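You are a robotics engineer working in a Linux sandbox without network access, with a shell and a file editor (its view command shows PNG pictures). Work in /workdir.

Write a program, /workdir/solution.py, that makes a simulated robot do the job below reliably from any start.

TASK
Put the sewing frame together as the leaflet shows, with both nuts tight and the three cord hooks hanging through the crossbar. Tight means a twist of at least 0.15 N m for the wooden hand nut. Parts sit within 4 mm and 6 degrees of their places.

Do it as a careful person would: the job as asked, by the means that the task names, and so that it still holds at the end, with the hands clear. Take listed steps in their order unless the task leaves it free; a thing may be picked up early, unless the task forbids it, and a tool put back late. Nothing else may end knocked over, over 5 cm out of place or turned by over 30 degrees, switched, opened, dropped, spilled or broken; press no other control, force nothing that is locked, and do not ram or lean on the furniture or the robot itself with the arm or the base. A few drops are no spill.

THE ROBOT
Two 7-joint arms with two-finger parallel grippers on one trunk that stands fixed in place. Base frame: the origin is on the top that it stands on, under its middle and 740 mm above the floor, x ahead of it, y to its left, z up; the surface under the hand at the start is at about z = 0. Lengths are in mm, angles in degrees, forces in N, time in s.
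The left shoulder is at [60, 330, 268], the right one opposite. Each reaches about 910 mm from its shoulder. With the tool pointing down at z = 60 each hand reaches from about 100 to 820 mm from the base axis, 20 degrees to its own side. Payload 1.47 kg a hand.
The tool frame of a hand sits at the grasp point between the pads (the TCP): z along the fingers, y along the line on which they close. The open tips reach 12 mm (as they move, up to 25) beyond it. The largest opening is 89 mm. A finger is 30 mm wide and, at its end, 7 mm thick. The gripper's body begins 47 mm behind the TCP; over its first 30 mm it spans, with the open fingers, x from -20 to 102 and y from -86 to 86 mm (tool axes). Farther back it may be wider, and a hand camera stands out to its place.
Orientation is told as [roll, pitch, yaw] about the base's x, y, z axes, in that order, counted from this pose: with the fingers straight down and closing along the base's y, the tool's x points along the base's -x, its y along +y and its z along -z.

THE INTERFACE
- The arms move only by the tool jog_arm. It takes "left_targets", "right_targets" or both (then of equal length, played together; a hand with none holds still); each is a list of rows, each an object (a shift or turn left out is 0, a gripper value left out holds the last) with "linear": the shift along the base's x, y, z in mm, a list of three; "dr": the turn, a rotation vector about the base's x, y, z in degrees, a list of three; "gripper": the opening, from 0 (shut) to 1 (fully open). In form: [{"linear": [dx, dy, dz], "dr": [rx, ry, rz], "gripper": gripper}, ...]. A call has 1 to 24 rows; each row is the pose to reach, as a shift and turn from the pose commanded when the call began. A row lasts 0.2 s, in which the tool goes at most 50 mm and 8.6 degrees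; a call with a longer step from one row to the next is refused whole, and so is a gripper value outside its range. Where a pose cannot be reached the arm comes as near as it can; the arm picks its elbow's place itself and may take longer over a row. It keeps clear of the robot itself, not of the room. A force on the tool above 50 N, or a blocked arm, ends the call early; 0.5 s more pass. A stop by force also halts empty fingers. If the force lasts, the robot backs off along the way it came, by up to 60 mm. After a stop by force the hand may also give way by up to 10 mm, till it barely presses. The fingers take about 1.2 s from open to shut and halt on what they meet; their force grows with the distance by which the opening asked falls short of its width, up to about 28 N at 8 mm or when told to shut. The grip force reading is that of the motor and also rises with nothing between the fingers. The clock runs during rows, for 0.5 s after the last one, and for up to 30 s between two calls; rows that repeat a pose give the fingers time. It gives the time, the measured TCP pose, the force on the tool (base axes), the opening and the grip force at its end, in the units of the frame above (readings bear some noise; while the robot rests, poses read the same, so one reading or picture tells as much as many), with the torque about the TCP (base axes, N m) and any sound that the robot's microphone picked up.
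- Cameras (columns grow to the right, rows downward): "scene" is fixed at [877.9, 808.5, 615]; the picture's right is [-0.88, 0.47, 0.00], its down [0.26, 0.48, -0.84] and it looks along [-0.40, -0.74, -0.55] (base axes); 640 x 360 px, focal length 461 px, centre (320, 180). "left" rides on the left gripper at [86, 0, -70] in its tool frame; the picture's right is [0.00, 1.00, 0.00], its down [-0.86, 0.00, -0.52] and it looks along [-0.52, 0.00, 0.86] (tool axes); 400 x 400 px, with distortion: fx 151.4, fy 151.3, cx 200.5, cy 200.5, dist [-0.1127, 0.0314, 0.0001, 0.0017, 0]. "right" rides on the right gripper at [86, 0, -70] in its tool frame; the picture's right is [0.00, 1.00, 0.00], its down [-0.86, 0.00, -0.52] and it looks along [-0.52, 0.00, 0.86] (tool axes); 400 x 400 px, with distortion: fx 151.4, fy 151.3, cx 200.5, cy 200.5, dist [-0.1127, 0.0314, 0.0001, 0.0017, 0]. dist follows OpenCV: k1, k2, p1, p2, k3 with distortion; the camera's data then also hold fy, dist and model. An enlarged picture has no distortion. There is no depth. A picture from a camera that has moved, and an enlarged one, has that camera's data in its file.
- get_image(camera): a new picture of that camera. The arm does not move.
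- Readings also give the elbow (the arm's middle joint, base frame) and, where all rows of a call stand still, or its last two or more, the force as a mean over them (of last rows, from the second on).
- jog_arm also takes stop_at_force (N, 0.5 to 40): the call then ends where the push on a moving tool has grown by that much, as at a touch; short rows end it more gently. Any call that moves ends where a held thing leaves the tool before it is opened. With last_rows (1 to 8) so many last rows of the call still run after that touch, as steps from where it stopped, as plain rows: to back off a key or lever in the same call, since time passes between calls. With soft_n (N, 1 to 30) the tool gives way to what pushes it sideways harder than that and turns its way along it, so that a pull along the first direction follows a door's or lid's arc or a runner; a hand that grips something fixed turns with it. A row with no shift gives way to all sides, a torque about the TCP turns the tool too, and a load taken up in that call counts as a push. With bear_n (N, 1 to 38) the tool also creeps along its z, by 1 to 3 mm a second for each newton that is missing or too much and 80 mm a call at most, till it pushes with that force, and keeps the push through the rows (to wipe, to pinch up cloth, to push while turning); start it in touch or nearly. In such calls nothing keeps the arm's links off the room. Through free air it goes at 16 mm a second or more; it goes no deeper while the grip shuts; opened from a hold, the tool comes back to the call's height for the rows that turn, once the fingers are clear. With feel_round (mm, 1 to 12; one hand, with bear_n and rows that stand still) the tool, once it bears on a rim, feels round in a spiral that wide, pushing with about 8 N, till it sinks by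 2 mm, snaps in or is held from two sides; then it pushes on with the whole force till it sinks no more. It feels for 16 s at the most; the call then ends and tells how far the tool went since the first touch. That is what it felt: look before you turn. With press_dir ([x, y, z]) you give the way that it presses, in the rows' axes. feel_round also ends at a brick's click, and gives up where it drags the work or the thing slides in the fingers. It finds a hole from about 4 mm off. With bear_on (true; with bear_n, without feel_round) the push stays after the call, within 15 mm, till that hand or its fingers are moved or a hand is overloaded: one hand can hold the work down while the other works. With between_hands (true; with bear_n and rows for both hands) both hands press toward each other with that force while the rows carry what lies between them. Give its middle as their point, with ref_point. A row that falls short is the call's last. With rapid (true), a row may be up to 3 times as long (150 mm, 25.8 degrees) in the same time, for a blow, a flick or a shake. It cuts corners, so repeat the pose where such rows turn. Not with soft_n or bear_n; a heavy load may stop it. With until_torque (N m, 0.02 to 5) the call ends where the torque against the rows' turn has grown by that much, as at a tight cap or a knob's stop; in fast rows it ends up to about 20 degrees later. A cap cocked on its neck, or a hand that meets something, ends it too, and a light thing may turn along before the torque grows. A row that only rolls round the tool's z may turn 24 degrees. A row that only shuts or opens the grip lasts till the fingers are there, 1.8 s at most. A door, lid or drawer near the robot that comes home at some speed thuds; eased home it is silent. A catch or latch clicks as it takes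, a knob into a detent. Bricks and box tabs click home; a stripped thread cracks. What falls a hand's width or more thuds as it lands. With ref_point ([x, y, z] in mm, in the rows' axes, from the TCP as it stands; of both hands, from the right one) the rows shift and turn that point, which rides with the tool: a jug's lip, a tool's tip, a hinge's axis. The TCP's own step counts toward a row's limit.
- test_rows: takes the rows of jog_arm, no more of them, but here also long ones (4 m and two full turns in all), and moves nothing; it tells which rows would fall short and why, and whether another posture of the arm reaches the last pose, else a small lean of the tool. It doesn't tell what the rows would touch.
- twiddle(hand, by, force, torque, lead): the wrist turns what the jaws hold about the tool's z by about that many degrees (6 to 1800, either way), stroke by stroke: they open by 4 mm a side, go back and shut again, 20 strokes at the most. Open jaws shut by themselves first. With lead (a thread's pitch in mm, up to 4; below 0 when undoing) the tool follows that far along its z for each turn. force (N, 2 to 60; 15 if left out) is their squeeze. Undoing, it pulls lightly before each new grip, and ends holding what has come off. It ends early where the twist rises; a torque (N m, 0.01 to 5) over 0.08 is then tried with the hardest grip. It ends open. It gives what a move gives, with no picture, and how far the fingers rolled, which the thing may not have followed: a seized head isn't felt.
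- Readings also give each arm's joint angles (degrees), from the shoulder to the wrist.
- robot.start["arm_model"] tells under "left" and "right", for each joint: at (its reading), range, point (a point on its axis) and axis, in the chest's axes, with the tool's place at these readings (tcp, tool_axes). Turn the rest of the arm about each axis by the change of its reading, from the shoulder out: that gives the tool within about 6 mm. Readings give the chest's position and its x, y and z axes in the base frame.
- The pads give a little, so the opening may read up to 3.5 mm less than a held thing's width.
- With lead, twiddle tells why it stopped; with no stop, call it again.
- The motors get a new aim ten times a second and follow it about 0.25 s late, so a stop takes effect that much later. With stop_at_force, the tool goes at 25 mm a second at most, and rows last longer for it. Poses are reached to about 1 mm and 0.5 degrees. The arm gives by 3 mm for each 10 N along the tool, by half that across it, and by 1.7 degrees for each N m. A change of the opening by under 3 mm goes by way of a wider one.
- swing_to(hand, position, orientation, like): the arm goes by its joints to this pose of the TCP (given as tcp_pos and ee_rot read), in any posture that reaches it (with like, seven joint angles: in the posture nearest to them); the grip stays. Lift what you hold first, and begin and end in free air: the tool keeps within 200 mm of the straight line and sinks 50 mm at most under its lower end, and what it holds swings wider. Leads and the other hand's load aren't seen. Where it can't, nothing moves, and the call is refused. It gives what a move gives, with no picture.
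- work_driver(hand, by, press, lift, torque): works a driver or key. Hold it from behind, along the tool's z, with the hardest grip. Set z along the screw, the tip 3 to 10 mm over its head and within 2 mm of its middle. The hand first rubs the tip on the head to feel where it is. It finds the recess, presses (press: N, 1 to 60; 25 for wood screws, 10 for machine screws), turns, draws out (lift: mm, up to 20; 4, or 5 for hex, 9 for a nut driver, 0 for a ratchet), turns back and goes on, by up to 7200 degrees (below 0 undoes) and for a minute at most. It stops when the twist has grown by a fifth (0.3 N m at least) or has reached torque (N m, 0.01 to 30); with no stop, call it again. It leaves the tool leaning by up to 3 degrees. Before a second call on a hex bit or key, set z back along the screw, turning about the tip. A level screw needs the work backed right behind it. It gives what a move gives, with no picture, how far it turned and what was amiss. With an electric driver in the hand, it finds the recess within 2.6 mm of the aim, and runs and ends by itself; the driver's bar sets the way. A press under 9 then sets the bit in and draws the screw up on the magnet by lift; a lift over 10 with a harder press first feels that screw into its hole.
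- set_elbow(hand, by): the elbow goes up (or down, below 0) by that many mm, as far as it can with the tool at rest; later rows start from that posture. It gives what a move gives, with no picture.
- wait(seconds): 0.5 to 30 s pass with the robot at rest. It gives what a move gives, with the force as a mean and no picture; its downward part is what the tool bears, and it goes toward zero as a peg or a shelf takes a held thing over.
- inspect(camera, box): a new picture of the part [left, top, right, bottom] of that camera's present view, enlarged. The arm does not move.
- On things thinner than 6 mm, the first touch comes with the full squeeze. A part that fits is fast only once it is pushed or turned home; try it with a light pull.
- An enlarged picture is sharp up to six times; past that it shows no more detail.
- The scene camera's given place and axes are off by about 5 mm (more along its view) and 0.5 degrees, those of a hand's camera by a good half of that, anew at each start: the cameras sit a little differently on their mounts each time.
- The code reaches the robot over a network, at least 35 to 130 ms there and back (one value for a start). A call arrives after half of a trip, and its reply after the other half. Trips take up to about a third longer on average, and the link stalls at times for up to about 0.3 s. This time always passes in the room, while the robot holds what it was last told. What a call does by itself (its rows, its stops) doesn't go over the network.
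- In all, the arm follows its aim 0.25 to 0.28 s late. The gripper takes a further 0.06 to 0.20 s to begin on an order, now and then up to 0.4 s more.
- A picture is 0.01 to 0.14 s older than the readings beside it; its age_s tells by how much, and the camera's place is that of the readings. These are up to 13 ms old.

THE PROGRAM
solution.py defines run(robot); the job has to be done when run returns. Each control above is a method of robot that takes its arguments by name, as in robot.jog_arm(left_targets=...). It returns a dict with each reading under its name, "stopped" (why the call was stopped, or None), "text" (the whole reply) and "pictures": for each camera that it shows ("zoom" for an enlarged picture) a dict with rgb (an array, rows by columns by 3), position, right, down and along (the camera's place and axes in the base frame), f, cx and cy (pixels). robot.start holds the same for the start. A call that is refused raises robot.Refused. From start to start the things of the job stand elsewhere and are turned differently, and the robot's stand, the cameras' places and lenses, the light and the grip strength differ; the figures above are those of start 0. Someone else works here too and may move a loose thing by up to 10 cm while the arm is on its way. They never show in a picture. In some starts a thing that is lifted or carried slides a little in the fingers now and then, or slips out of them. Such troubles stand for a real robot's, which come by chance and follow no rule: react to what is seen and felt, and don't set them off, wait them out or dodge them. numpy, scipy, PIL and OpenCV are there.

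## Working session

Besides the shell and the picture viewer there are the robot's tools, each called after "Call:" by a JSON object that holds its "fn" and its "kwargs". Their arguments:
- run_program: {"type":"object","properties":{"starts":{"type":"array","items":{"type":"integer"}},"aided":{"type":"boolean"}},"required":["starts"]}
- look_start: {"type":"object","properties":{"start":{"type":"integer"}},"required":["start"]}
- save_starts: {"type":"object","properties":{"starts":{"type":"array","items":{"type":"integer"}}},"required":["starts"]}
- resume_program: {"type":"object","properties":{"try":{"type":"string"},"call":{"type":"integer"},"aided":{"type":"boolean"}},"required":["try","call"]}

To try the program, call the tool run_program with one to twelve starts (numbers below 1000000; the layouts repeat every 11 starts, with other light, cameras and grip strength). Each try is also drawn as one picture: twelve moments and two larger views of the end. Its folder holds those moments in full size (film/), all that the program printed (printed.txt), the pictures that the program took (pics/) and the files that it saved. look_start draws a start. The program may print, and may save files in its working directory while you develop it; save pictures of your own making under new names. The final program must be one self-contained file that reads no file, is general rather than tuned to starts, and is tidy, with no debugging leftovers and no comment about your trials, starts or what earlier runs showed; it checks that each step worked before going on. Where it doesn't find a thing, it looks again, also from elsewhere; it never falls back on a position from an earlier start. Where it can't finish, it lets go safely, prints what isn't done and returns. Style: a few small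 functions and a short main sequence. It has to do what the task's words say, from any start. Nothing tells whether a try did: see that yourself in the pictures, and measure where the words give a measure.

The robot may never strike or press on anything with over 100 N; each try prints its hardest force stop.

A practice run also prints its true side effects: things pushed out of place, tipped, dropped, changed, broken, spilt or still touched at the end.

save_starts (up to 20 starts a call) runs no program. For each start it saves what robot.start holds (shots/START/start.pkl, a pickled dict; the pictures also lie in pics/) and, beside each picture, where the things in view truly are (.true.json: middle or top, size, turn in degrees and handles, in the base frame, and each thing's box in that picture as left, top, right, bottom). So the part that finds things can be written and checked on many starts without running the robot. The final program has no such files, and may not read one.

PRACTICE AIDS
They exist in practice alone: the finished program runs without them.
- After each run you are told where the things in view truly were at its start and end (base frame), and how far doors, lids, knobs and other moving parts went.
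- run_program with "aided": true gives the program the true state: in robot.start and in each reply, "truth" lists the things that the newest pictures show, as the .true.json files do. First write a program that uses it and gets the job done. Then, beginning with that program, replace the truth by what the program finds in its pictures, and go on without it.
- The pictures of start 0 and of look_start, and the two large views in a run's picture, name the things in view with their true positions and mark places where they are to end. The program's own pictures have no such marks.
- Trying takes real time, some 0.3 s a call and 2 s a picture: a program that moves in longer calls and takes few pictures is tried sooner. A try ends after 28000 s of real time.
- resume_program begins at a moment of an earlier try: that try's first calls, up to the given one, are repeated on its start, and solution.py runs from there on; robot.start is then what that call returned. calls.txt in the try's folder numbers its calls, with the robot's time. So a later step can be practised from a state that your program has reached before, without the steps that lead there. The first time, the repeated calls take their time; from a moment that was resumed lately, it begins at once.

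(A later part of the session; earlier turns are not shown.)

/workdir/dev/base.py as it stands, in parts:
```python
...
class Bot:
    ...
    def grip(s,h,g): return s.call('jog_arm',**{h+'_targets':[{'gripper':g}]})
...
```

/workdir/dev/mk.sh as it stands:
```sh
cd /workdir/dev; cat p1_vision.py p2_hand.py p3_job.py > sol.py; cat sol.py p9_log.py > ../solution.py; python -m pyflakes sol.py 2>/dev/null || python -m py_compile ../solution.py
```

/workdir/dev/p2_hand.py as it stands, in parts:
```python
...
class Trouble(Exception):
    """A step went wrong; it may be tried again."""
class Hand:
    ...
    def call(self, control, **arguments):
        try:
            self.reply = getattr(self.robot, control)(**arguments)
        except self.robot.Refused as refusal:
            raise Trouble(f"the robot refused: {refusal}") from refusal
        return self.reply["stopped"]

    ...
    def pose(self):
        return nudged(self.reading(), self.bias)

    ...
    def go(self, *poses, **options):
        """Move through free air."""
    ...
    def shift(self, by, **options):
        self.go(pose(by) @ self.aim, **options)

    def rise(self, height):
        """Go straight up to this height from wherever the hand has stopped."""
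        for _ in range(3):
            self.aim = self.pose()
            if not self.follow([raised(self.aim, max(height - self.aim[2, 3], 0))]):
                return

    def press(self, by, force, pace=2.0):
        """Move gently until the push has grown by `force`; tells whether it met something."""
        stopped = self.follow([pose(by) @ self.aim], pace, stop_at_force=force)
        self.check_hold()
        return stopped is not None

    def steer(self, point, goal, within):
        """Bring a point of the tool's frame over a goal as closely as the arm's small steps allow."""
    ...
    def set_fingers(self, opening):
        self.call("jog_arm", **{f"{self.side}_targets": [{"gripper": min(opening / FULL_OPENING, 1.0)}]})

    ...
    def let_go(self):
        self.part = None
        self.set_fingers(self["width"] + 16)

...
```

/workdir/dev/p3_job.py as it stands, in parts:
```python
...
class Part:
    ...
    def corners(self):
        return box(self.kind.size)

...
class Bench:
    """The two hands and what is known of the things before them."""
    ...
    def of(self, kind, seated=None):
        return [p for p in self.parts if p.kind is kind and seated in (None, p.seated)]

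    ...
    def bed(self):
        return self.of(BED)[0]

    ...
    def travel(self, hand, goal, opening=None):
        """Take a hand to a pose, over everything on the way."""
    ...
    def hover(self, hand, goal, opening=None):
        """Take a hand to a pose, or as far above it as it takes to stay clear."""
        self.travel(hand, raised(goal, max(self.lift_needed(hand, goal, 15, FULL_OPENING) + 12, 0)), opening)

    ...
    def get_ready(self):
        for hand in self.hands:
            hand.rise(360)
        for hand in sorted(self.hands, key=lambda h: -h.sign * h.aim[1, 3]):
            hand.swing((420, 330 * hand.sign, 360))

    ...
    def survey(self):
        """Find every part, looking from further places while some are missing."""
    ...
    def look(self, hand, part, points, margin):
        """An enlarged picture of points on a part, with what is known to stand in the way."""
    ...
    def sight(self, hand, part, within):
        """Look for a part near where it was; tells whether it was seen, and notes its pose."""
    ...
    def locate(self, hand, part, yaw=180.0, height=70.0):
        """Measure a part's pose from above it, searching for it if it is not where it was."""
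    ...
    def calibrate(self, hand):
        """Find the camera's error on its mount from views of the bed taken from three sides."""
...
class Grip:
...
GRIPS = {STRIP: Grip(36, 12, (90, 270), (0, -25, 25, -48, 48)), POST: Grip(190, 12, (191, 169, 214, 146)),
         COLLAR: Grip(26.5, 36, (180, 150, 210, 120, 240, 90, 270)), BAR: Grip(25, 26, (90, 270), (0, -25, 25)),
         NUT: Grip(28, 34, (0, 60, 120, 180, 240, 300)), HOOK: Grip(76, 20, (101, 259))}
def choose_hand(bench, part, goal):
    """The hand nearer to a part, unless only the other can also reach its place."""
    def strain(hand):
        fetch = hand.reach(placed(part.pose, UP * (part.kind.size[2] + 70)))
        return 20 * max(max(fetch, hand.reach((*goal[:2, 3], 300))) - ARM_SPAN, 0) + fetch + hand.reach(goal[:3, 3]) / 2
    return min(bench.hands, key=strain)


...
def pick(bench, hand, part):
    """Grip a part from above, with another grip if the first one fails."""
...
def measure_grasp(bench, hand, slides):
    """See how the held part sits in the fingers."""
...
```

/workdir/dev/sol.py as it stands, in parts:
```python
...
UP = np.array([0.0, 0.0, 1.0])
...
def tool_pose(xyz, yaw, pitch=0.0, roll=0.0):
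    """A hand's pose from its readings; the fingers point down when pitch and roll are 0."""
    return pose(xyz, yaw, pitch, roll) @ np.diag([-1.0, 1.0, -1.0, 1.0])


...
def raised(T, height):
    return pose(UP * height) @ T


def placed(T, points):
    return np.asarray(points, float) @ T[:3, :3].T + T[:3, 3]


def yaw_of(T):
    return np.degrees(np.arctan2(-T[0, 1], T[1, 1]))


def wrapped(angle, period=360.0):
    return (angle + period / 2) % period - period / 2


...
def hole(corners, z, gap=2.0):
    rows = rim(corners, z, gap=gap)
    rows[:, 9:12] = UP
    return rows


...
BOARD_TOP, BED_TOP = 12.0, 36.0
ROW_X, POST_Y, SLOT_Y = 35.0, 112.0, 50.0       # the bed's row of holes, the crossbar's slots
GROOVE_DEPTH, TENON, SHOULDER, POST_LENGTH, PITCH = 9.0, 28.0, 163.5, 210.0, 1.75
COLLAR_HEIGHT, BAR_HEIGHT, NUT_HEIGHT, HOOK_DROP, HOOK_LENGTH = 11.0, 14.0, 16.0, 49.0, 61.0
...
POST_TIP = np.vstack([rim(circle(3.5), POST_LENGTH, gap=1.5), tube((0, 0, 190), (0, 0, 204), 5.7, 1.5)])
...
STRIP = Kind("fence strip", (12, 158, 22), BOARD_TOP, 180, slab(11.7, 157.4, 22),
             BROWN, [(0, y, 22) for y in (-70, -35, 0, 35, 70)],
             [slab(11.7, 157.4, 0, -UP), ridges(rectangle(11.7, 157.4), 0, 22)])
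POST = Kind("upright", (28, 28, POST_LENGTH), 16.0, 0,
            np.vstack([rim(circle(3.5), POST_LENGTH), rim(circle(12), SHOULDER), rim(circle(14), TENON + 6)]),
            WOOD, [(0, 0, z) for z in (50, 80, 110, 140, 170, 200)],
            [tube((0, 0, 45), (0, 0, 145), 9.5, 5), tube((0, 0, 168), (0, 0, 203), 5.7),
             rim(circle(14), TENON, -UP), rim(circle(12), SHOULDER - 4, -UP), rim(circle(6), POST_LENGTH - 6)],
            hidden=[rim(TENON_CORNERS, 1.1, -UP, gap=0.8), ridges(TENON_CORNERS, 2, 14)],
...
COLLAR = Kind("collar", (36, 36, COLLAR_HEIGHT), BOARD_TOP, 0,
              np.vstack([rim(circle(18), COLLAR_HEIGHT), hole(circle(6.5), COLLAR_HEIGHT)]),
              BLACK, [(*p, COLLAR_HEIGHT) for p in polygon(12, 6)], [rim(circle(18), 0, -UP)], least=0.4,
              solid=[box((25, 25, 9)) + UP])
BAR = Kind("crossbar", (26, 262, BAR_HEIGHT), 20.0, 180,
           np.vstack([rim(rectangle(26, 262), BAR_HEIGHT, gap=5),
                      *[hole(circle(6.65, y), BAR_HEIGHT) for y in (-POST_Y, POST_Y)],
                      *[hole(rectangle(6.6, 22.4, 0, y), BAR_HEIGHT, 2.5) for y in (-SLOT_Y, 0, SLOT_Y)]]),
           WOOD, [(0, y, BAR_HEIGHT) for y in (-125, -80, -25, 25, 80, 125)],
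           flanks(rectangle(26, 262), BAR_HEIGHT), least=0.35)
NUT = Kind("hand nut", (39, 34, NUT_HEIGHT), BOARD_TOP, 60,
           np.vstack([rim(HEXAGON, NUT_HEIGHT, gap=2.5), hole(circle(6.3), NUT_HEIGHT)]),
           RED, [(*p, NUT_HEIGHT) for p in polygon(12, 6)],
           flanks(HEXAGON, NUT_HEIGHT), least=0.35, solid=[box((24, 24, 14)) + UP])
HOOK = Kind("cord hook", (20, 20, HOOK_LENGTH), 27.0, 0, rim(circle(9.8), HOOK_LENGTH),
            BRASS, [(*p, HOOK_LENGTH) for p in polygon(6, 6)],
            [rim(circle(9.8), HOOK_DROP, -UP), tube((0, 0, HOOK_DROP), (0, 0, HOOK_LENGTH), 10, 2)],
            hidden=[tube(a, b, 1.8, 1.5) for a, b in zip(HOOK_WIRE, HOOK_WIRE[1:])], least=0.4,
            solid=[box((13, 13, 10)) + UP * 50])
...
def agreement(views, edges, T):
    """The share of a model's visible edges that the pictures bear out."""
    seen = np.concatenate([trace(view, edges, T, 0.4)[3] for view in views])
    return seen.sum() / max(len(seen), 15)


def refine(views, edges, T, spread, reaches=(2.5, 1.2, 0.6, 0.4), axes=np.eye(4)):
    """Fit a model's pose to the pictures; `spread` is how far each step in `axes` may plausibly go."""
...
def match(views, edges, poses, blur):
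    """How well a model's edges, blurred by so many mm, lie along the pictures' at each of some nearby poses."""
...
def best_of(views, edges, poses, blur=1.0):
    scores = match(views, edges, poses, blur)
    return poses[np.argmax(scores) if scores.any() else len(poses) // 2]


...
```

```bash
cd /workdir/dev; cat p3_job.py
```

```text
# ---------------------------------------------------------------- the bench

@dataclass(eq=False)
class Part:
    kind: Kind
    pose: np.ndarray
    seated: bool = False
    lost: bool = False
    home: np.ndarray = None     # where it was last picked up

    def corners(self):
        return box(self.kind.size)

    def filling(self):
        size = np.array(self.kind.size)
        ticks = [np.linspace(low, low + 1, int(length / 15) + 2) for low, length in zip((-0.5, -0.5, 0), size)]
        return np.array(list(product(*ticks))) * size

    def heights(self, points, margin):
        """The height of its top under each point, or 0."""
        corners = placed(self.pose, self.corners())
        flat = pose(self.pose[:3, 3], yaw_of(self.pose))
        outline, local = placed(inv(flat), corners)[:, :2], placed(inv(flat), points)[..., :2]
        over = np.all((local > outline.min(axis=0) - margin) & (local < outline.max(axis=0) + margin), axis=-1)
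        return over * corners[:, 2].max()


COUNTS = {BED: 1, BAR: 1, RACK: 1, STAND: 1, STRIP: 1, COLLAR: 2, NUT: 2}


def detect(view, kind, z, centre, half, guesses=()):
    """Scores and poses of what looks like a kind of part near a point, the surest first."""
    cell = 2.5 if kind is BED else 1.5 if half > 60 else 1.0
    around = rim(rectangle(kind.size[0] + 24, kind.size[1] + 24), BOARD_TOP - z, gap=10)[:, :3]
    turns = np.linspace(-1, 1, 7) * 300 / norm(kind.size[:2]) if kind.period else [0]
    nearby = [pose((x, y, 0), turn) for x, y, turn in product((-cell, 0, cell), (-cell, 0, cell), turns)]
    swept = [T for score, T in sweep(view, kind, z, centre, half, cell) if score > kind.least]
    found = []
    for T in [T for T in [*guesses, *swept] if has_tint(view, kind, T)][:8]:
        T = best_of([view], kind.edges, T @ np.array(nearby), 0.8)
        T = refine([view], kind.edges, T, (5, 5, 0, 0, 0, 5 if kind.period else 0), (1.5, 0.7, 0.4))
        red, green, _ = view.sample(view.project(placed(T, around))).T
        unseen = 1 - view.shows(placed(T, kind.top[:, :3])).mean()
        if agreement([view], kind.edges, T) > 0.55:
            found.append((match([view], kind.edges, [T], 0.4)[0] + 0.2 * np.mean(green > red) - 0.25 * unseen, T))
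    return sorted(found, key=lambda f: -f[0])


class Bench:
    """The two hands and what is known of the things before them."""

    def __init__(self, robot):
        self.hands = [Hand(robot, side) for side in ("left", "right")]
        self.parts, self.active = [], None

    def of(self, kind, seated=None):
        return [p for p in self.parts if p.kind is kind and seated in (None, p.seated)]

    @property
    def bed(self):
        return self.of(BED)[0]

    def lift_needed(self, hand, T, margin, opening=None, ignoring=None):
        """How far a hand at pose T would have to rise to stand above everything near it."""
        points = placed(T, hand.outline(opening))
        tops = [p.heights(points, margin) for p in self.parts if p not in (hand.part, ignoring) and not p.lost]
        return (np.max([*tops, np.zeros(len(points))], axis=0) - points[:, 2]).max()

    def travel(self, hand, goal, opening=None):
        """Take a hand to a pose, over everything on the way."""
        self.use(hand)
        start = hand.aim
        step = step_to(start, goal)
        step[5] += 360 * round((180 + wrapped(yaw_of(goal) - 180) - hand.yaw() - step[5]) / 360)
        count = int(max(norm(step[:2]) / 25, abs(step[5]) / 7)) + 1
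        way = [nudged(start, step * i / count) for i in range(count)] + [goal]
        if count > 1:
            gap = 35 if hand.part else 15
            floor = 50 + gap - min(placed(T, hand.outline())[:, 2].min() - T[2, 3] for T in (start, goal))
            z = np.array([max(T[2, 3] + max(self.lift_needed(hand, T, 20, FULL_OPENING) + gap, 0), floor) for T in way])
            apart = abs(np.subtract.outer(range(count + 1), range(count + 1)))
            way = [raised(T, top - T[2, 3]) for T, top in zip(way, (z - 20 * np.maximum(apart - 1, 0)).max(axis=1))]
        hand.go(*way, goal, pace=35, opening=opening)

    def hover(self, hand, goal, opening=None):
        """Take a hand to a pose, or as far above it as it takes to stay clear."""
        self.travel(hand, raised(goal, max(self.lift_needed(hand, goal, 15, FULL_OPENING) + 12, 0)), opening)

    def use(self, hand):
        """Only one hand at a time is over the work."""
        if self.active is not hand:
            self.park()
            self.active = hand

    def park(self):
        hand = self.active
        if hand:
            self.travel(hand, tool_pose((390, 400 * hand.sign, 340), 180))
            hand.swing(hand.pose()[:3, 3])
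            self.active = None

    def get_ready(self):
        for hand in self.hands:
            hand.rise(360)
        for hand in sorted(self.hands, key=lambda h: -h.sign * h.aim[1, 3]):
            hand.swing((420, 330 * hand.sign, 360))

    def is_vacant(self, part, T):
        """Whether a part could stand at pose T without being inside another."""
        spine = placed(T, [(0, y * part.kind.size[1], part.kind.size[2] / 2) for y in (-0.3, 0, 0.3)])
        others = [p for p in self.parts if p is not part and not p.lost and p.kind.holds is not part.kind
                  and all(hand.part is not p for hand in self.hands)]
        return part.seated or part.kind is BED or not any((p.heights(spine, 5) > T[2, 3] + 3).any() for p in others)

    def survey(self):
        """Find every part, looking from further places while some are missing."""
        for x, y, z in [(420, 330, 360), (470, 190, 340), (400, 230, 330), (500, 400, 300)]:
            views = []
            for hand in self.hands:
                hand.go(tool_pose((x, y * hand.sign, z), 180))
                for centre in [(450, hand.sign * 110, 20), (450, hand.sign * 370, 20)]:
                    view = hand.look(placed(pose(centre), box((340, 400, 0))), 0)
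                    views.append((hand, view, centre))
            for kind in COUNTS:
                self.enlist(kind, views)
            missing = [kind.name for kind, count in COUNTS.items() if len(self.of(kind)) < count]
            if not missing:
                return
        raise Trouble("not found: " + ", ".join(missing))

    def enlist(self, kind, views):
        """Enter the parts of a kind that the views show and that enlarged pictures bear out."""
        count = COUNTS[kind]
        if len(self.of(kind)) == count:
            return
        found = [(*f, hand) for hand, view, centre in views for f in detect(view, kind, kind.rest, centre, 250)]
        for _, T, hand in sorted(found, key=lambda f: -f[0])[:2 * count + 4]:
            part = Part(kind, T)
            if len(self.of(kind)) < count and self.is_vacant(part, T) and self.sight(hand, part, 20):
                base = pose(part.pose[:3, 3], wrapped(yaw_of(part.pose), 180))
                contents = [Part(kind.holds, base @ pose((0, y, kind.holds.rest - kind.rest))) for y in kind.holes]
                if sum(self.sight(hand, content, 10) for content in contents) >= len(contents) / 2:
                    self.parts += [part, *contents]

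    def look(self, hand, part, points, margin):
        """An enlarged picture of points on a part, with what is known to stand in the way."""
        view = hand.look(points, margin)
        for holder in self.hands:
            if holder.part:
                holder.part.pose = holder.pose() @ holder.grasp
        view.solids = [solid for each in self.hands for solid in each.solids()]
        view.solids += [(p.pose, corners) for p in self.parts if p is not part and not p.lost for corners in p.kind.solid]
        view.own = part.kind.solid if part.kind.hidden else []
        return view

    def sight(self, hand, part, within):
        """Look for a part near where it was; tells whether it was seen, and notes its pose."""
        kind, T = part.kind, part.pose
        view = self.look(hand, part, placed(T, part.corners()), within + 5)
        found = [F for score, F in detect(view, kind, T[2, 3], T[:3, 3], within + norm(kind.size[:2]) / 2 + 8, [T])
                 if score > 0.45 and norm(F[:2, 3] - T[:2, 3]) < 1.5 * within and self.is_vacant(part, F)]
        if not found:
            return False
        F = found[0] @ pose(yaw=kind.period * round(wrapped(yaw_of(T) - yaw_of(found[0])) / kind.period)
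                            if kind.period else yaw_of(T) - yaw_of(found[0]))
        self.note(part, F)
        return True

    def note(self, part, T):
        """Enter a part's new pose; what is built on the bed goes along with it."""
        for other in self.parts:
            if part.kind is BED and other.seated:
                other.pose = T @ inv(part.pose) @ other.pose
        part.pose, part.lost = T, False

    def locate(self, hand, part, yaw=180.0, height=70.0):
        """Measure a part's pose from above it, searching for it if it is not where it was."""
        for _ in range(3):
            if not part.lost:
                self.hover(hand, tool_pose(placed(part.pose, UP * (part.kind.size[2] + height)), yaw))
                if self.sight(hand, part, 15):
                    return
            self.search(hand, part)
        raise Trouble(f"the {part.kind.name} cannot be made out")

    def search(self, hand, part):
        """Find a part that was moved or dropped: on the board, on the table or on the bed."""
        kind, last, part.lost = part.kind, part.pose[:2, 3], True
        levels = [kind.rest] if kind is BED else {kind.rest, 0, BOARD_TOP, BOARD_TOP + BED_TOP}
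        for aside in [(0, 0), (60, -70), (-30, 70), (0, -220), (0, 220)]:
            centre = np.r_[last + aside, BOARD_TOP]
            self.hover(hand, tool_pose(hand.within_reach(centre + UP * 270), 180))
            view = self.look(hand, part, placed(pose(centre), box((240, 240, 0)) * (1.6 if kind is BED else 1)), 40)
            found = [f for z in levels for f in detect(view, kind, z, centre, 200) if self.is_vacant(part, f[1])]
            for _, T in sorted(found, key=lambda f: -f[0])[:3]:
                if self.pin_down(hand, part, T):
                    return
        raise Trouble(f"the {kind.name} is nowhere to be seen")

    def pin_down(self, hand, part, T):
        """Measure height and tilt of a part that seems to be at pose T, from two sides."""
        kind, views = part.kind, []
        for yaw in (135, 225):
            self.hover(hand, tool_pose(hand.within_reach(placed(T, UP * kind.size[2]) + UP * 110), yaw))
            views.append(self.look(hand, part, placed(T, part.corners()), 30))
        if kind is not BED:
            T = best_of(views, kind.edges, [pose(shift) @ T for shift in product(range(-12, 13, 2), repeat=3)], 1.0)
            T = refine(views, kind.edges, T, (5, 5, 5, 3, 3, 5 if kind.period else 0))
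        if match(views, kind.edges, [T], 0.4)[0] < 0.45 and kind is not BED or not has_tint(views[0], kind, T):
            return False
        if T[2, 2] > np.cos(np.radians(2.5)):
            T = pose(T[:3, 3], yaw_of(T))
        self.note(part, T)
        return True

    def calibrate(self, hand):
        """Find the camera's error on its mount from views of the bed taken from three sides."""
        for _ in range(3):
            self.locate(hand, self.bed, height=170)
            views, row = [], placed(self.bed.pose, (ROW_X, 0, BED_TOP))
            for yaw, height in [(90, 150), (180, 80), (270, 150), (180, 260)]:
                self.hover(hand, tool_pose(row + UP * height, yaw))
                views.append(hand.look(placed(self.bed.pose, self.bed.corners())))
                hand.carriers.append(inv(hand.reading()) @ views[-1].told)
            T = fit_mount(views, hand.mount, self.bed.pose)
            if min(agreement([view], BED.top, T) for view in views) > 0.8:
                self.bed.pose = T
                return
            hand.mount[:] = 0
        raise Trouble(f"the {hand.side} camera could not be calibrated")


def fit_mount(views, mount, bed):
    """Set `mount` so that all views agree on one pose of the bed, and give that pose."""
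    def errors(values):
        mount[:] = values[:6]
        T = nudged(bed, np.r_[values[6:8], 0, 0, 0, values[8]])
        return np.concatenate([misses(view, T, t) for view, t in zip(views, traces)] + [mount / [4, 4, 4, .5, .5, .5]])

    shifts = [pose((x, y, 0)) @ bed for x, y in product(np.arange(-15, 16, 1.5), repeat=2)]
    starts = [refine([view], BED.top, best_of([view], BED.top, shifts), (9, 9, 9, 1, 1, 2)) for view in views]
    traces = [trace(view, BED.top, T, 0.6) for view, T in zip(views, starts)]
    values = optimize.least_squares(errors, np.r_[mount, 0, 0, 0], loss="soft_l1", f_scale=0.3).x
    errors(values)
    return nudged(bed, np.r_[values[6:8], 0, 0, 0, values[8]])


# ---------------------------------------------------------------- picking up

@dataclass
class Grip:
    height: float           # of the tool's origin over the part's underside
    width: float
    turns: tuple            # of the hand against the part
    shifts: tuple = (0,)    # along the part, where its middle is crowded


GRIPS = {STRIP: Grip(36, 12, (90, 270), (0, -25, 25, -48, 48)), POST: Grip(190, 12, (191, 169, 214, 146)),
         COLLAR: Grip(26.5, 36, (180, 150, 210, 120, 240, 90, 270)), BAR: Grip(25, 26, (90, 270), (0, -25, 25)),
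         NUT: Grip(28, 34, (0, 60, 120, 180, 240, 300)), HOOK: Grip(76, 20, (101, 259))}


def choose_hand(bench, part, goal):
    """The hand nearer to a part, unless only the other can also reach its place."""
    def strain(hand):
        fetch = hand.reach(placed(part.pose, UP * (part.kind.size[2] + 70)))
        return 20 * max(max(fetch, hand.reach((*goal[:2, 3], 300))) - ARM_SPAN, 0) + fetch + hand.reach(goal[:3, 3]) / 2
    return min(bench.hands, key=strain)


def ranked_grips(bench, hand, part):
    """Poses of the hand against a part and openings to come down with, those with the most room first."""
    grip = GRIPS[part.kind]

    def cost(choice):
        on_part, opening = choice
        T = part.pose @ on_part
        crowding = sum(bench.lift_needed(hand, T, margin, opening, part) > 0 for margin in (1, 3, 6, 10, 16))
        twist = abs(wrapped(yaw_of(T) - 180 - 5 * hand.sign))
        return 100 * crowding + twist + 10 * max(twist - 125, 0) + 3 * abs(on_part[1, 3]) - 15 * opening
    return sorted([(tool_pose((0, shift, grip.height), turn), grip.width + spare)
                   for shift, turn, spare in product(grip.shifts, grip.turns, (18, 10))], key=cost)


def close_on(hand, part, T, width):
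    """Feel the way to pose T and shut the fingers on a part of this width; tells whether it is held."""
    opening = hand["width"]
    if hand.press(T[:3, 3] - hand.pose()[:3, 3], 6, 4):
        return False
    hand.steer((0, 0, 0), T[:3, 3], 0.6)
    hand.set_fingers(0)
    if abs(hand["width"] - width) > 3.5:
        hand.set_fingers(opening)
        return False
    hand.part, hand.hold_width = part, hand["width"]
    hand.grasp = inv(hand.pose()) @ part.pose
    hand.grasp[1, 3] = (inv(T) @ part.pose)[1, 3]
    return True


def pick(bench, hand, part):
    """Grip a part from above, with another grip if the first one fails."""
    failures = 0
    for _ in range(5):
        bench.locate(hand, part, 180 if part.lost else yaw_of(part.pose @ ranked_grips(bench, hand, part)[0][0]))
        on_part, opening = ranked_grips(bench, hand, part)[failures]
        before, T = part.pose, part.pose @ on_part
        clear = max(placed(before, part.corners())[:, 2].max() + TIP + 4 - T[2, 3], 5)
        bench.travel(hand, raised(T, clear), opening)
        if bench.sight(hand, part, 10) and norm(step_to(before, part.pose)) < 4:
            if close_on(hand, part, part.pose @ on_part, GRIPS[part.kind].width):
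                part.home = part.pose
                return draw_out(hand)
            failures += 1
            hand.shift(UP * 50)
    part.lost = True
    raise Trouble(f"the {part.kind.name} could not be gripped")


def draw_out(hand):
    """Lift the held part out of its stand or rack, easing it free where it catches."""
    height = {POST: TENON + 8, HOOK: HOOK_DROP + 6}.get(hand.part.kind, 0)
    start = hand.aim
    for aside in [(0, 0), (0, 0), (1, 0), (-1, 0), (0, 2), (0, -2)]:
        if not height or not hand.press(start[:3, 3] + (*aside, height) - hand.aim[:3, 3], 8, 3):
            return
        hand.press(np.r_[start[:2, 3] - hand.aim[:2, 3], -3], 8)
    hand.press(start[:3, 3] - hand.aim[:3, 3], 8)
    raise Trouble(f"the {hand.part.kind.name} is caught in its holder")


def fit_held(views, kind, tool, grasp, slides):
    """The pose of a held part. It may have slid along the fingers, tipped between the pads or swivelled."""
    edges, pads = np.vstack([kind.edges, *kind.hidden]), tool @ pose((0, 0, 18))
    held = inv(pads) @ tool @ grasp
    degree = np.degrees(1 / norm(placed(held, box(kind.size)), axis=1).max())       # moves the far end by 1 mm
    leans = product(np.arange(-12, 12.1, 0.75), (-1.5, 0, 1.5)) if kind.hidden else [(0, 0)]
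    poses = [pads @ pose(pitch=a * degree, roll=b * degree) @ pose((x, 0, z)) @ held
             for (a, b), x, z in product(leans, (-1.5, 0, 1.5), slides)]
    fits = []
    for T in (tool @ grasp, best_of(views, edges, poses, 0.7)):
        slid = abs((inv(tool) @ T)[2, 3] - grasp[2, 3]) > 1.5
        spread = (1, 0.5, float(slid), 0.15, 1.7 * degree if kind.hidden else 0.3, 0.3 if kind.period else 0)
        T = refine(views, edges, T, spread, (1.2, 0.7, 0.4), tool)
        fits.append((match(views, edges, [T], 0.4)[0] - 0.05 * slid, T))
    return max(fits, key=lambda fit: fit[0])[1]


def swivelled(views, kind, T):
    """Pose T, turned about the part's axis if its tenon or wire plainly shows a turn."""
    turns, edges = np.arange(-24, 24.1, 1.0), np.vstack(kind.hidden)
    scores = match(views, edges, [T @ pose(yaw=turn) for turn in turns], 0.4)
    return T @ pose(yaw=turns[np.argmax(scores - 0.06 * (turns != 0))])


def measure_grasp(bench, hand, slides):
    """See how the held part sits in the fingers."""
    part, T = hand.part, hand.pose() @ hand.grasp
    views = [bench.look(hand, part, placed(T, points), 18) for points in part.kind.details or [part.corners()]]
    part.pose = fit_held(views, part.kind, hand.pose(), hand.grasp, slides)
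    if part.kind.hidden:
        part.pose = swivelled(views, part.kind, part.pose)
    hand.grasp = inv(hand.pose()) @ part.pose


# ---------------------------------------------------------------- putting in place

@dataclass
class Place:
    kind: Kind
    y: float                # along the bed's row of holes
    z: float                # of the part's underside, over the bed's underside
    depth: float            # how far the part goes down once it has entered
    part: Part = None


POST_FOOT = BED_TOP - TENON
COLLAR_SEAT = POST_FOOT + SHOULDER
BAR_SEAT = COLLAR_SEAT + COLLAR_HEIGHT
NUT_SEAT = BAR_SEAT + BAR_HEIGHT
POST_TOP = POST_FOOT + POST_LENGTH
SNUG_TORQUE = 0.32      # N m: twice what the leaflet asks, yet less than would turn the bed


def leaflet_steps():
    pair = (POST_Y, -POST_Y)
    return [Place(STRIP, 0, BED_TOP - GROOVE_DEPTH, GROOVE_DEPTH),
            *[Place(POST, y, POST_FOOT, TENON) for y in pair],
            *[Place(COLLAR, y, COLLAR_SEAT, POST_TOP - COLLAR_SEAT) for y in pair],
            Place(BAR, 0, BAR_SEAT, POST_TOP - BAR_SEAT),
            *[Place(NUT, y, NUT_SEAT, POST_TOP - NUT_SEAT) for y in pair[::-1]],
            *[Place(HOOK, y, NUT_SEAT - HOOK_DROP, HOOK_DROP) for y in (-SLOT_Y, 0, SLOT_Y)]]


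def planned(bench, place):
    return bench.bed.pose @ pose((ROW_X, place.y, place.z))


def post_tip(bench, hand, y):
    """Where the tip of a seated upright is; it leans a little in its hole."""
    upright = bench.bed.pose @ pose((ROW_X, y, POST_FOOT))
    post = min(bench.of(POST), key=lambda p: norm(p.pose[:3, 3] - upright[:3, 3]))
    view = bench.look(hand, post, placed(upright, [UP * SHOULDER, UP * POST_LENGTH]), 16)
    leans = [upright @ pose(pitch=a, roll=b) for a, b in product(np.linspace(-1.2, 1.2, 13), repeat=2)]
    T = refine([view], POST_TIP, best_of([view], POST_TIP, leans, 0.4), (0, 0, 0, 1, 1, 0), (0.8, 0.5, 0.4))
    return placed(T if agreement([view], POST_TIP, T) > 0.5 else upright, UP * POST_LENGTH)


def held_at(hand, T):
    """The hand's pose that has the held part at pose T, or at a turn of it that is as good."""
    kind = hand.part.kind
    period = {POST: 90, HOOK: 360, COLLAR: 30}.get(kind, kind.period)
    poses = [T @ pose(yaw=turn) @ inv(hand.grasp) for turn in np.arange(0, 360, period)]
    return min(poses, key=lambda P: abs(wrapped(yaw_of(P) - 180)) + 0.2 * abs(wrapped(yaw_of(P) - yaw_of(hand.aim))))


def measure_place(bench, hand, place):
    """Bring the held part near its place, long parts over the plain board, and measure both afresh."""
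    aside = {STRIP: (62, 0, 25), POST: (66, 0, 20), BAR: (60, 0, 25), HOOK: (62, 0, 30)}.get(place.kind, (0, 0, 45))
    for _ in range(3):
        bench.hover(hand, held_at(hand, raised(planned(bench, place) @ pose(aside), place.depth)))
        if bench.sight(hand, bench.bed, 8):
            break
        bench.locate(hand, bench.bed, yaw_of(hand.aim), 200)
    measure_grasp(bench, hand)
    goal = planned(bench, place)
    if place.kind in (COLLAR, NUT):
        goal[:2, 3] = post_tip(bench, hand, place.y)[:2]
    if place.kind is BAR:
        one, two = [post_tip(bench, hand, y) for y in (-POST_Y, POST_Y)]
        goal = pose((*(one + two)[:2] / 2, goal[2, 3]), np.degrees(np.arctan2(one[0] - two[0], two[1] - one[1])))
    if place.kind is HOOK:
        bar = bench.of(BAR)[0]
        if not bench.sight(hand, bar, 8):
            raise Trouble("the crossbar is not on the uprights")
        slot = placed(bar.pose, (0, place.y * np.sign(bar.pose[:3, 1] @ goal[:3, 1]), 0))
        goal = pose((*slot[:2], goal[2, 3]), yaw_of(goal) + wrapped(yaw_of(bar.pose) - yaw_of(goal), 180))
    return goal


def height_over(hand, goal):
    """How far the highest corner of the held part's underside is above its goal."""
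    return placed(hand.pose() @ hand.grasp, hand.part.corners()[::2])[:, 2].max() - goal[2, 3]


def lower(bench, hand, goal, depth, left):
    """Lower the held part, which enters `depth` above its goal; tells whether it got within `left` of it."""
    bench.travel(hand, held_at(hand, raised(goal, depth + 16)))
    hand.steer(hand.grasp[:3, 3], goal[:3, 3] + UP * (depth + 16), 0.5)
    for force in (5, 8, 11):
        hand.press(-UP * (height_over(hand, goal) + 6), force, 2.5)
        if height_over(hand, goal) < left:
            return True
    hand.press(UP * (depth + 16 - height_over(hand, goal)), 15, 4)
    return False


def enter(bench, hand, place, offsets):
    """Try the held part in its place, measuring afresh and aiming a little aside after each miss."""
    for offset in offsets:
        goal = measure_place(bench, hand, place)
        if lower(bench, hand, goal @ pose((*offset, 0)), place.depth, place.depth - 4 if place.kind is NUT else 2.5):
            return goal
    raise Trouble(f"the {place.kind.name} does not go into its place")


def turn_back(hand, point, yaw):
    """With open fingers, stand upright at a point over the nut and turn by whole flats to near this yaw."""
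    hand.aim, now = hand.pose(), hand.yaw()
    hand.go(*[tool_pose(point, turn) for turn in np.linspace(now, yaw + wrapped(now - yaw, 60), 4)])


def snug(hand):
    """Turn the nut on slowly, so that the loose bed stays put; tells whether the twist came up."""
    hand.set_fingers(0)
    rows = [{"dr": [0, 0, -0.75 * (i + 1)]} for i in range(24)]
    tight = False
    for _ in range(2):
        growth = max(SNUG_TORQUE - hand["torque"][2], 0.05)
        tight = tight or "torque" in str(hand.call("jog_arm", **{f"{hand.side}_targets": rows}, until_torque=growth))
    hand.let_go()
    return tight


def tighten(hand, goal):
    """Run the nut down its thread, half a turn at a time, until it drags; then twist it tight."""
    height = height_over(hand, goal)
    hand.let_go()
    for stroke in range(24):
        point = placed(goal, UP * (GRIPS[NUT][0] + max(height - stroke * PITCH / 2, 0)))
        turn_back(hand, point, 255)
        if hand.call("twiddle", hand=hand.side, by=180, lead=PITCH, torque=0.05):
            turn_back(hand, point, 200)
            if snug(hand):
                return turn_back(hand, point, 180)
    raise Trouble("the hand nut does not draw tight")


def seat_error(bench, hand, place, part, goal):
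    """Look at a part that was put at a goal; gives its height over that, or None if it is not there."""
    kind = part.kind
    eyes = [hand, bench.scene] if kind in (STRIP, POST) else [hand]
    views = [bench.look(eye, part, placed(goal, part.corners()), 20) for eye in eyes]
    turns = np.arange(0, 60, 4) if kind is NUT else [0]
    fits = []
    for doubt, heights in [(0, [0]), (0.1, np.arange(3, place.depth + 3))]:
        T = best_of(views, kind.edges, [goal @ pose(UP * z, turn) for z, turn in product(heights, turns)])
        T = refine(views, kind.edges, T, (2, 2, 0.3, 1, 1, 3 if kind.period else 0))
        fits.append((match(views, kind.edges, [T], 0.4)[0] - doubt, T))
    score, part.pose = max(fits, key=lambda fit: fit[0])
    return part.pose[2, 3] - goal[2, 3] if score > 0.35 else None


def confirm(bench, hand, place, part, goal):
    """Make sure that a part sits in its place, with a second look from another side if need be."""
    for again in (False, True):
        if again:
            bench.hover(hand, tool_pose(placed(goal, (30, 0, part.kind.size[2] + 70)), 215))
        error = seat_error(bench, hand, place, part, goal)
        if error is not None and error < 2.5:
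            part.pose, part.seated, place.part = goal, True, part
            return
    part.lost = error is None
    raise Trouble(f"the {part.kind.name} does not sit in its place")


def assemble(bench, place, offsets):
    """Fetch a part for a place, unless one is in hand, and put it there."""
    hand = bench.active
    if not (hand and hand.part):
        part = min(bench.of(place.kind, seated=False),
                   key=lambda p: norm(p.pose[:2, 3] - planned(bench, place)[:2, 3]) - 1000 * p.lost)
        hand = choose_hand(bench, part, planned(bench, place))
        pick(bench, hand, part)
    part, goal = hand.part, enter(bench, hand, place, offsets)
    if place.kind is NUT:
        tighten(hand, goal)
    else:
        hand.let_go()
    hand.shift(UP * 55)
    confirm(bench, hand, place, part, goal)


def put_back(bench, hand):
    """Set the held part down where it was picked up."""
    part = hand.part
    depth = {POST: TENON, HOOK: HOOK_DROP}.get(part.kind, 0)
    for _ in range(3):
        if lower(bench, hand, part.home, depth, 12):
            break
        measure_grasp(bench, hand)
    part.pose = part.home
    hand.let_go()
    hand.shift(UP * 55)


def carry_out(bench, place):
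    """Do one step of the leaflet, trying again after a mishap."""
    for offsets in [[(0, 0), (0, 0)], [(0, 0), (0, -0.9), (0, 0.9)], [(-0.9, 0), (0.9, 0)],
                    [(0, 0), (-0.9, -0.9), (0.9, 0.9)], [(-0.9, 0.9), (0.9, -0.9)]]:
        try:
            return assemble(bench, place, offsets)
        except Trouble as trouble:
            print(f"Trying again: {trouble}")
            hand = bench.active
            hand.rise(hand.aim[2, 3] + 30)
            if hand.part and place.kind not in HOLDERS:
                put_back(bench, hand)
    raise Trouble(f"the {place.kind.name} could not be put in its place")


def run(robot):
    bench = Bench(robot)
    bench.get_ready()
    bench.survey()
    for hand in bench.hands[::-1]:
        bench.calibrate(hand)
    bench.park()
    bench.calibrate_scene()
    for place in leaflet_steps():
        carry_out(bench, place)
    bench.park()
```

```bash
cd /workdir/dev; cp p3_job.py p3_job_half.bak
python - <<'EOF'
s = open('p3_job.py').read()
head = s[:s.index('# ---------------------------------------------------------------- putting in place')]
tail = '''# ---------------------------------------------------------------- putting in place

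@dataclass
class Place:
    kind: Kind
    y: float                # along the bed's row of holes
    z: float                # of the part's underside, over the bed's underside
    depth: float            # how far the part goes down once it has entered
    part: Part = None
    done: bool = False


POST_FOOT = BED_TOP - TENON
COLLAR_SEAT = POST_FOOT + SHOULDER
BAR_SEAT = COLLAR_SEAT + COLLAR_HEIGHT
NUT_SEAT = BAR_SEAT + BAR_HEIGHT
POST_TOP = POST_FOOT + POST_LENGTH
THREAD = 9.5            # a nut meets the thread this far above its seat
SNUG_TORQUE = 0.32      # N m: twice what the leaflet asks, yet less than would turn the bed


def leaflet_steps():
    pair = (POST_Y, -POST_Y)
    return [Place(STRIP, 0, BED_TOP - GROOVE_DEPTH, GROOVE_DEPTH),
            *[Place(POST, y, POST_FOOT, TENON) for y in pair],
            *[Place(COLLAR, y, COLLAR_SEAT, POST_TOP - COLLAR_SEAT) for y in pair],
            Place(BAR, 0, BAR_SEAT, POST_TOP - BAR_SEAT),
            *[Place(NUT, y, NUT_SEAT, POST_TOP - NUT_SEAT) for y in pair[::-1]],
            *[Place(HOOK, y, NUT_SEAT - HOOK_DROP, HOOK_DROP) for y in (-SLOT_Y, 0, SLOT_Y)]]


def planned(bench, place):
    return bench.bed.pose @ pose((ROW_X, place.y, place.z))


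def held_at(hand, T):
    """The hand's pose that has the held part at pose T, or at a turn of it that is as good."""
    kind = hand.part.kind
    period = {POST: 90, HOOK: 360, COLLAR: 30}.get(kind, kind.period)
    poses = [T @ pose(yaw=turn) @ inv(hand.grasp) for turn in np.arange(0, 360, period)]
    return min(poses, key=lambda P: abs(wrapped(yaw_of(P) - 180)) + 0.2 * abs(wrapped(yaw_of(P) - yaw_of(hand.aim))))


def height_over(hand, goal):
    """How far the highest corner of the held part's underside is above its goal."""
    return placed(hand.pose() @ hand.grasp, hand.part.corners()[::2])[:, 2].max() - goal[2, 3]


def hold_over(bench, hand, spot, landmark):
    """Hold the part at a point of the bed's frame, and see from there where a landmark is."""
    for _ in range(3):
        bench.hover(hand, held_at(hand, bench.bed.pose @ pose(spot)))
        if bench.sight(hand, landmark, 8):
            return
        bench.locate(hand, bench.bed, yaw_of(hand.aim), 200)
    raise Trouble(f"the {landmark.kind.name} cannot be made out")


def feel_slide(bench, hand, place):
    """Touch the bed with the held part, to feel how far it has slid along the fingers."""
    spot = np.array([-15, 0.8 * place.y, BED_TOP])
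    hold_over(bench, hand, spot + UP * 40, bench.bed)
    if not hand.press(-UP * 70, 4, 4):
        raise Trouble("the bed cannot be felt")
    slide = height_over(hand, bench.bed.pose @ pose(spot)) - 0.7
    if abs(slide) > 2.5:
        hand.grasp = pose(UP * slide) @ hand.grasp
    hand.press(UP * 20, 15, 4)


def post_tip(bench, hand, y):
    """Where the tip of a seated upright is; it leans a little in its hole."""
    upright = bench.bed.pose @ pose((ROW_X, y, POST_FOOT))
    post = min(bench.of(POST), key=lambda p: norm(p.pose[:3, 3] - upright[:3, 3]))
    view = bench.look(hand, post, placed(upright, [UP * SHOULDER, UP * POST_LENGTH]), 16)
    leans = [upright @ pose(pitch=a, roll=b) for a, b in product(np.linspace(-1.2, 1.2, 13), repeat=2)]
    T = refine([view], POST_TIP, best_of([view], POST_TIP, leans, 0.4), (0, 0, 0, 1, 1, 0), (0.8, 0.5, 0.4))
    return placed(T if agreement([view], POST_TIP, T) > 0.5 else upright, UP * POST_LENGTH)


def measure_place(bench, hand, place):
    """Bring the held part near its place, long parts over the plain board, and measure both afresh."""
    kind, bar, felt = place.kind, bench.of(BAR)[0], place.kind in (STRIP, POST)
    if felt:
        feel_slide(bench, hand, place)
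    x, z = {STRIP: (62, 25), POST: (66, 20), BAR: (60, 25), HOOK: (62, 30)}.get(kind, (0, 45))
    hold_over(bench, hand, (ROW_X + x, place.y, place.z + place.depth + z), bar if kind is HOOK else bench.bed)
    measure_grasp(bench, hand, [0] if felt else np.arange(-8, 10.1))
    goal = planned(bench, place)
    if kind in (COLLAR, NUT):
        goal[:2, 3] = post_tip(bench, hand, place.y)[:2]
    if kind is HOOK:
        slot = placed(bar.pose, (0, place.y * np.sign(bar.pose[:3, 1] @ goal[:3, 1]), 0))
        goal = pose((*slot[:2], goal[2, 3]), yaw_of(goal) + wrapped(yaw_of(bar.pose) - yaw_of(goal), 180))
    return goal


def sink(hand, goal):
    """Press the held part down, a little harder each time; tells whether it came to rest on its goal."""
    for force in (5, 8, 11):
        if not hand.press(-UP * (height_over(hand, goal) + 12), force, 2.5):
            return False
        if height_over(hand, goal) < 1.5:
            break
    return height_over(hand, goal) < 4


def insert(bench, hand, goal, depth):
    """Lower the held part, which enters `depth` above its goal, aiming a little aside after each miss."""
    bench.travel(hand, held_at(hand, raised(goal, depth + 16)))
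    hand.steer(hand.grasp[:3, 3], goal[:3, 3] + UP * (depth + 16), 1.0)
    if hand.press(-UP * 12, 5, 3):
        return False
    for aside in [(0, 0), (0, 0), (0.9, 0), (-0.9, 0), (0, 0.9), (0, -0.9)]:
        hand.steer(hand.grasp[:3, 3], goal[:3, 3] + (*aside, depth + 4), 0.5)
        if sink(hand, goal):
            return True
        hand.press(UP * (depth + 4 - height_over(hand, goal)), 15, 4)
    return False


def put(bench, place):
    """Fetch a part for a place, unless one is in hand, and put it there."""
    hand = bench.active
    if not (hand and hand.part):
        part = min(bench.of(place.kind, seated=False),
                   key=lambda p: norm(p.pose[:2, 3] - planned(bench, place)[:2, 3]) - 1000 * p.lost)
        hand = choose_hand(bench, part, planned(bench, place))
        pick(bench, hand, part)
    part, goal = hand.part, measure_place(bench, hand, place)
    short = THREAD if place.kind is NUT else 0
    if not insert(bench, hand, raised(goal, short), place.depth - short):
        raise Trouble(f"the {place.kind.name} does not go into its place")
    hand.let_go()
    part.pose, part.seated, place.part = goal, True, part


def put_back(bench, hand):
    """Set the held part down where it was picked up."""
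    part = hand.part
    if not insert(bench, hand, part.home, GRIPS[part.kind].sunk):
        hand.press(-UP * 60, 5)
    hand.let_go()
    part.pose = part.home
    hand.shift(UP * 55)


def turn_back(hand, point, yaw):
    """With open fingers, stand upright at a point over the nut and turn by whole flats to near this yaw."""
    hand.aim, now = hand.pose(), hand.yaw()
    hand.go(*[tool_pose(point, turn) for turn in np.linspace(now, yaw + wrapped(now - yaw, 60), 4)])


def snug(hand):
    """Turn the nut on slowly, so that the loose bed stays put; tells whether the twist came up."""
    hand.set_fingers(0)
    rows = [{"dr": [0, 0, -0.75 * (i + 1)]} for i in range(24)]
    tight = False
    for _ in range(2):
        growth = max(SNUG_TORQUE - hand["torque"][2], 0.05)
        tight = tight or "torque" in str(hand.call("jog_arm", **{f"{hand.side}_targets": rows}, until_torque=growth))
    hand.let_go()
    return tight


def tighten(hand, seat):
    """Run the nut down its thread, half a turn at a time, until it drags; then twist it tight."""
    for stroke in range(24):
        point = placed(seat, UP * (GRIPS[NUT].height + max(THREAD - stroke * PITCH / 2, 0)))
        turn_back(hand, point, 255)
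        if hand.call("twiddle", hand=hand.side, by=180, lead=PITCH, torque=0.05):
            turn_back(hand, point, 200)
            if snug(hand):
                return turn_back(hand, point, 180)
    raise Trouble("the hand nut does not draw tight")


def seen_at(bench, hand, place):
    """The pose of a part that was put in its place, where it may have stuck on the way; None if it is gone."""
    kind, goal = place.kind, place.part.pose
    views = [bench.look(hand, place.part, placed(goal, place.part.corners()), 20)]
    turns = np.arange(0, 60, 4) if kind is NUT else [0]
    fits = []
    for doubt, heights in [(0, [0]), (0.1, np.arange(3, place.depth + 3))]:
        T = best_of(views, kind.edges, [goal @ pose(UP * z, turn) for z, turn in product(heights, turns)])
        T = refine(views, kind.edges, T, (2, 2, 0.3, 1, 1, 3 if kind.period else 0))
        fits.append((match(views, kind.edges, [T], 0.4)[0] - doubt, T))
    score, T = max(fits, key=lambda fit: fit[0])
    return T if score > 0.35 else None


def confirm(bench, hand, place):
    """Make sure that a part sits in its place, looking from other sides if need be."""
    part = place.part
    for yaw in (None, 215, 145):
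        if yaw:
            bench.hover(hand, tool_pose(placed(part.pose, (30, 0, part.kind.size[2] + 70)), yaw))
        T = seen_at(bench, hand, place)
        if T is not None and T[2, 3] - part.pose[2, 3] < 2.5:
            place.done = True
            return
    if T is None or part.kind is not NUT:
        part.seated, part.lost, place.part = False, T is None, None
        part.pose = part.pose if T is None else T
    raise Trouble(f"the {part.kind.name} does not sit in its place")


def assemble(bench, place):
    """One step of the leaflet."""
    if place.part:
        return_to(bench, bench.active, place)
    else:
        put(bench, place)
    hand = bench.active
    if place.kind is NUT:
        tighten(hand, place.part.pose)
    hand.shift(UP * 55)
    confirm(bench, hand, place)


def return_to(bench, hand, place):
    """Bring the open fingers back round a part that is already in its place."""
    bench.locate(hand, bench.bed, height=270)
    T = seen_at(bench, hand, place)
    on_part = min((tool_pose(UP * GRIPS[place.kind].height, turn) for turn in GRIPS[place.kind].turns),
                  key=lambda P: abs(wrapped(yaw_of(T @ P) - 180)))
    bench.travel(hand, T @ on_part, GRIPS[place.kind].width + 16)


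def carry_out(bench, place):
    """Do one step of the leaflet, trying again after a mishap, and every other time with a fresh grip."""
    for attempt in range(7):
        try:
            if attempt:
                bench.active.rise(bench.active.aim[2, 3] + 30)
            if attempt % 2 == 0 and bench.active.part:
                put_back(bench, bench.active)
            return assemble(bench, place)
        except Trouble as trouble:
            print(f"Trying again: {trouble}.")
    raise Trouble(f"the {place.kind.name} could not be put in its place")


def withdraw(bench):
    """Set down whatever is still held and take the hand off the work."""
    hand = bench.active
    for step in (lambda: hand.part and put_back(bench, hand), lambda: hand.rise(340), bench.park):
        try:
            step()
        except Trouble as trouble:
            print(f"While withdrawing: {trouble}.")


def run(robot):
    bench, places = Bench(robot), leaflet_steps()
    try:
        bench.get_ready()
        bench.survey()
        for hand in bench.hands[::-1]:
            bench.calibrate(hand)
        for place in places:
            carry_out(bench, place)
    except Trouble as trouble:
        print(f"Giving up: {trouble}. Not done:", ", ".join(place.kind.name for place in places if not place.done))
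    if bench.active:
        withdraw(bench)
'''
head = head.replace('''    shifts: tuple = (0,)    # along the part, where its middle is crowded
''','''    shifts: tuple = (0,)    # along the part, where its middle is crowded
    sunk: float = 0.0       # how deep the part sits in its holder
''').replace("POST: Grip(190, 12, (191, 169, 214, 146)),", "POST: Grip(190, 12, (191, 169, 214, 146), sunk=TENON),").replace("HOOK: Grip(76, 20, (101, 259))}", "HOOK: Grip(76, 20, (101, 259), sunk=HOOK_DROP)}")
head = head.replace('''    height = {POST: TENON + 8, HOOK: HOOK_DROP + 6}.get(hand.part.kind, 0)
    start = hand.aim
    for aside in [(0, 0), (0, 0), (1, 0), (-1, 0), (0, 2), (0, -2)]:
        if not height or not hand.press(start[:3, 3] + (*aside, height) - hand.aim[:3, 3], 8, 3):''','''    start, sunk = hand.aim, GRIPS[hand.part.kind].sunk
    for aside in [(0, 0), (0, 0), (1, 0), (-1, 0), (0, 2), (0, -2)]:
        if not sunk or not hand.press(start[:3, 3] + (*aside, sunk + 7) - hand.aim[:3, 3], 8, 3):''')
open('p3_job.py','w').write(head + tail)
EOF
cat rep.py; cat lv.py; sh mk.sh
```

```text
import sys,re,glob,numpy as np
run=int(sys.argv[1]); only=sys.argv[2:]
for d in sorted(glob.glob(f'/workdir/runs/{run:03d}_start*'),key=lambda d:int(d.split('start')[1])):
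    s=d.split('start')[1]
    if only and s not in only: continue
    out=[];cur=None;odd=[];end=''
    for l in open(d+'/trace.txt'):
        l=l.rstrip()
        if '====' in l: cur=[l.split('====')[1].split()[0][:3],'',0,'']; out.append(cur)
        m=re.search(r'grasp .* ([\d.]+) moved \[(.*?)\](.*TRUE-est \[(.*?)\] yaw (\S+) tilt (\S+))?',l)
        if m:
            mv=np.array(m.group(2).split(),float); te=np.array(m.group(4).split(),float) if m.group(3) else np.zeros(3)
            if float(m.group(1))<0.42 or abs(mv[:3]).max()>2.5 or abs(mv[3:]).max()>4 or abs(te).max()>2.2: odd.append(l)
        if 'lowered False' in l: cur[3]+='F'
        if re.search(r'jog . \[(8|11)\]',l): cur[3]+='!'
        m=re.search(r'seat .*? (None|[\d.-]+) \[(.*?)\]',l)
        if m and (m.group(1)=='None' or np.abs(np.array(m.group(2).split(),float)[:3]).max()>2.4): odd.append(l)
        if re.search('TROUBLE|MISS|SEARCH|PIN|PUTBACK|scene False|left the tool|leant|blocked|sound|REFUSED|Error',l) and not l.startswith(('<run',' '*4+'raise')): odd.append(l)
        if 'end cpu' in l: end=l.split()[0]
    print('---',s,end,' '.join(f"{a}{d}" for a,b,c,d in out))
    for l in odd[:14]: print('  ',re.sub(r' +',' ',l)[:175])
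import sys,pickle,glob
sys.path.insert(0,'/workdir/dev')
from sol import *
from an import sheet
np.set_printoptions(precision=2,suppress=True,linewidth=200)
KINDS={k.name:k for k in [*COUNTS,POST,HOOK]}
class Log:
    def __init__(s,run,start):
        s.dir=f'/workdir/runs/{run:03d}_start{start}'; s.L=pickle.load(open(s.dir+'/log.pkl','rb')); s.fits=s.L['fits']; s.calls=s.L['calls']
    def view(s,i,mount=None):
        e=s.L['views'][i]; p=dict(e['meta']); p['rgb']=np.ascontiguousarray(cv2.imdecode(e['jpg'],1)[...,::-1])
        last=[x for x in s.L['views'] if x['side']==e['side']][-1]
        v=View(p,last['mount'].copy() if mount is None else mount); v.solids=e.get('solids',[]); v.tool=e['tool']; v.own=e.get('own',[]); v.truth=e.get('truth'); v.side=e['side']; v.index=i
        if 'held' in e: v.held=e['held']
        return v
    def show(s,idx,name='a',n=5,size=400,overlay=True):
        ims=[]
        for i in idx:
            v=s.view(i); im=v.picture['rgb'].copy(); tag=''
            for t,k,T,vs in s.fits:
                if i in vs and overlay:
                    tag=t+' '+k; v.own=KINDS[k].solid if k in('upright','cord hook') else []; im=draw(v,POST_TIP if k=='tip' else np.vstack([KINDS[k].edges,*(KINDS[k].hidden if t=='grasp' else [])]),T,im)
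            cv2.putText(im,f'{i} {tag}',(3,14),0,.5,(255,0,0),1,cv2.LINE_AA); ims.append(im)
        sheet(ims,n,name,size)
def draw(v,edges,T,im=None):
    im=v.picture['rgb'].copy() if im is None else im
    pts,f,a,seen=trace(v,edges,T,.4)
    for u,s in zip(v.project(placed(T,pts)),seen): cv2.circle(im,(int(u[0]*16),int(u[1]*16)),18,(0,0,255) if s else (255,0,255),-1,cv2.LINE_AA,4)
    return im
def D(T):
    e=Rotation.from_matrix(T[:3,:3]).as_euler('xyz',degrees=True); return f"{T[:3,3].round(1)} rpy{e.round(1)}"
def G(T): return D(T@np.diag([-1.,1,-1,1]))
if __name__=='__main__':
    a=sys.argv; Log(int(a[1]),int(a[2])).show([int(x) for x in a[3:]],n=min(5,len(a)-3))
```

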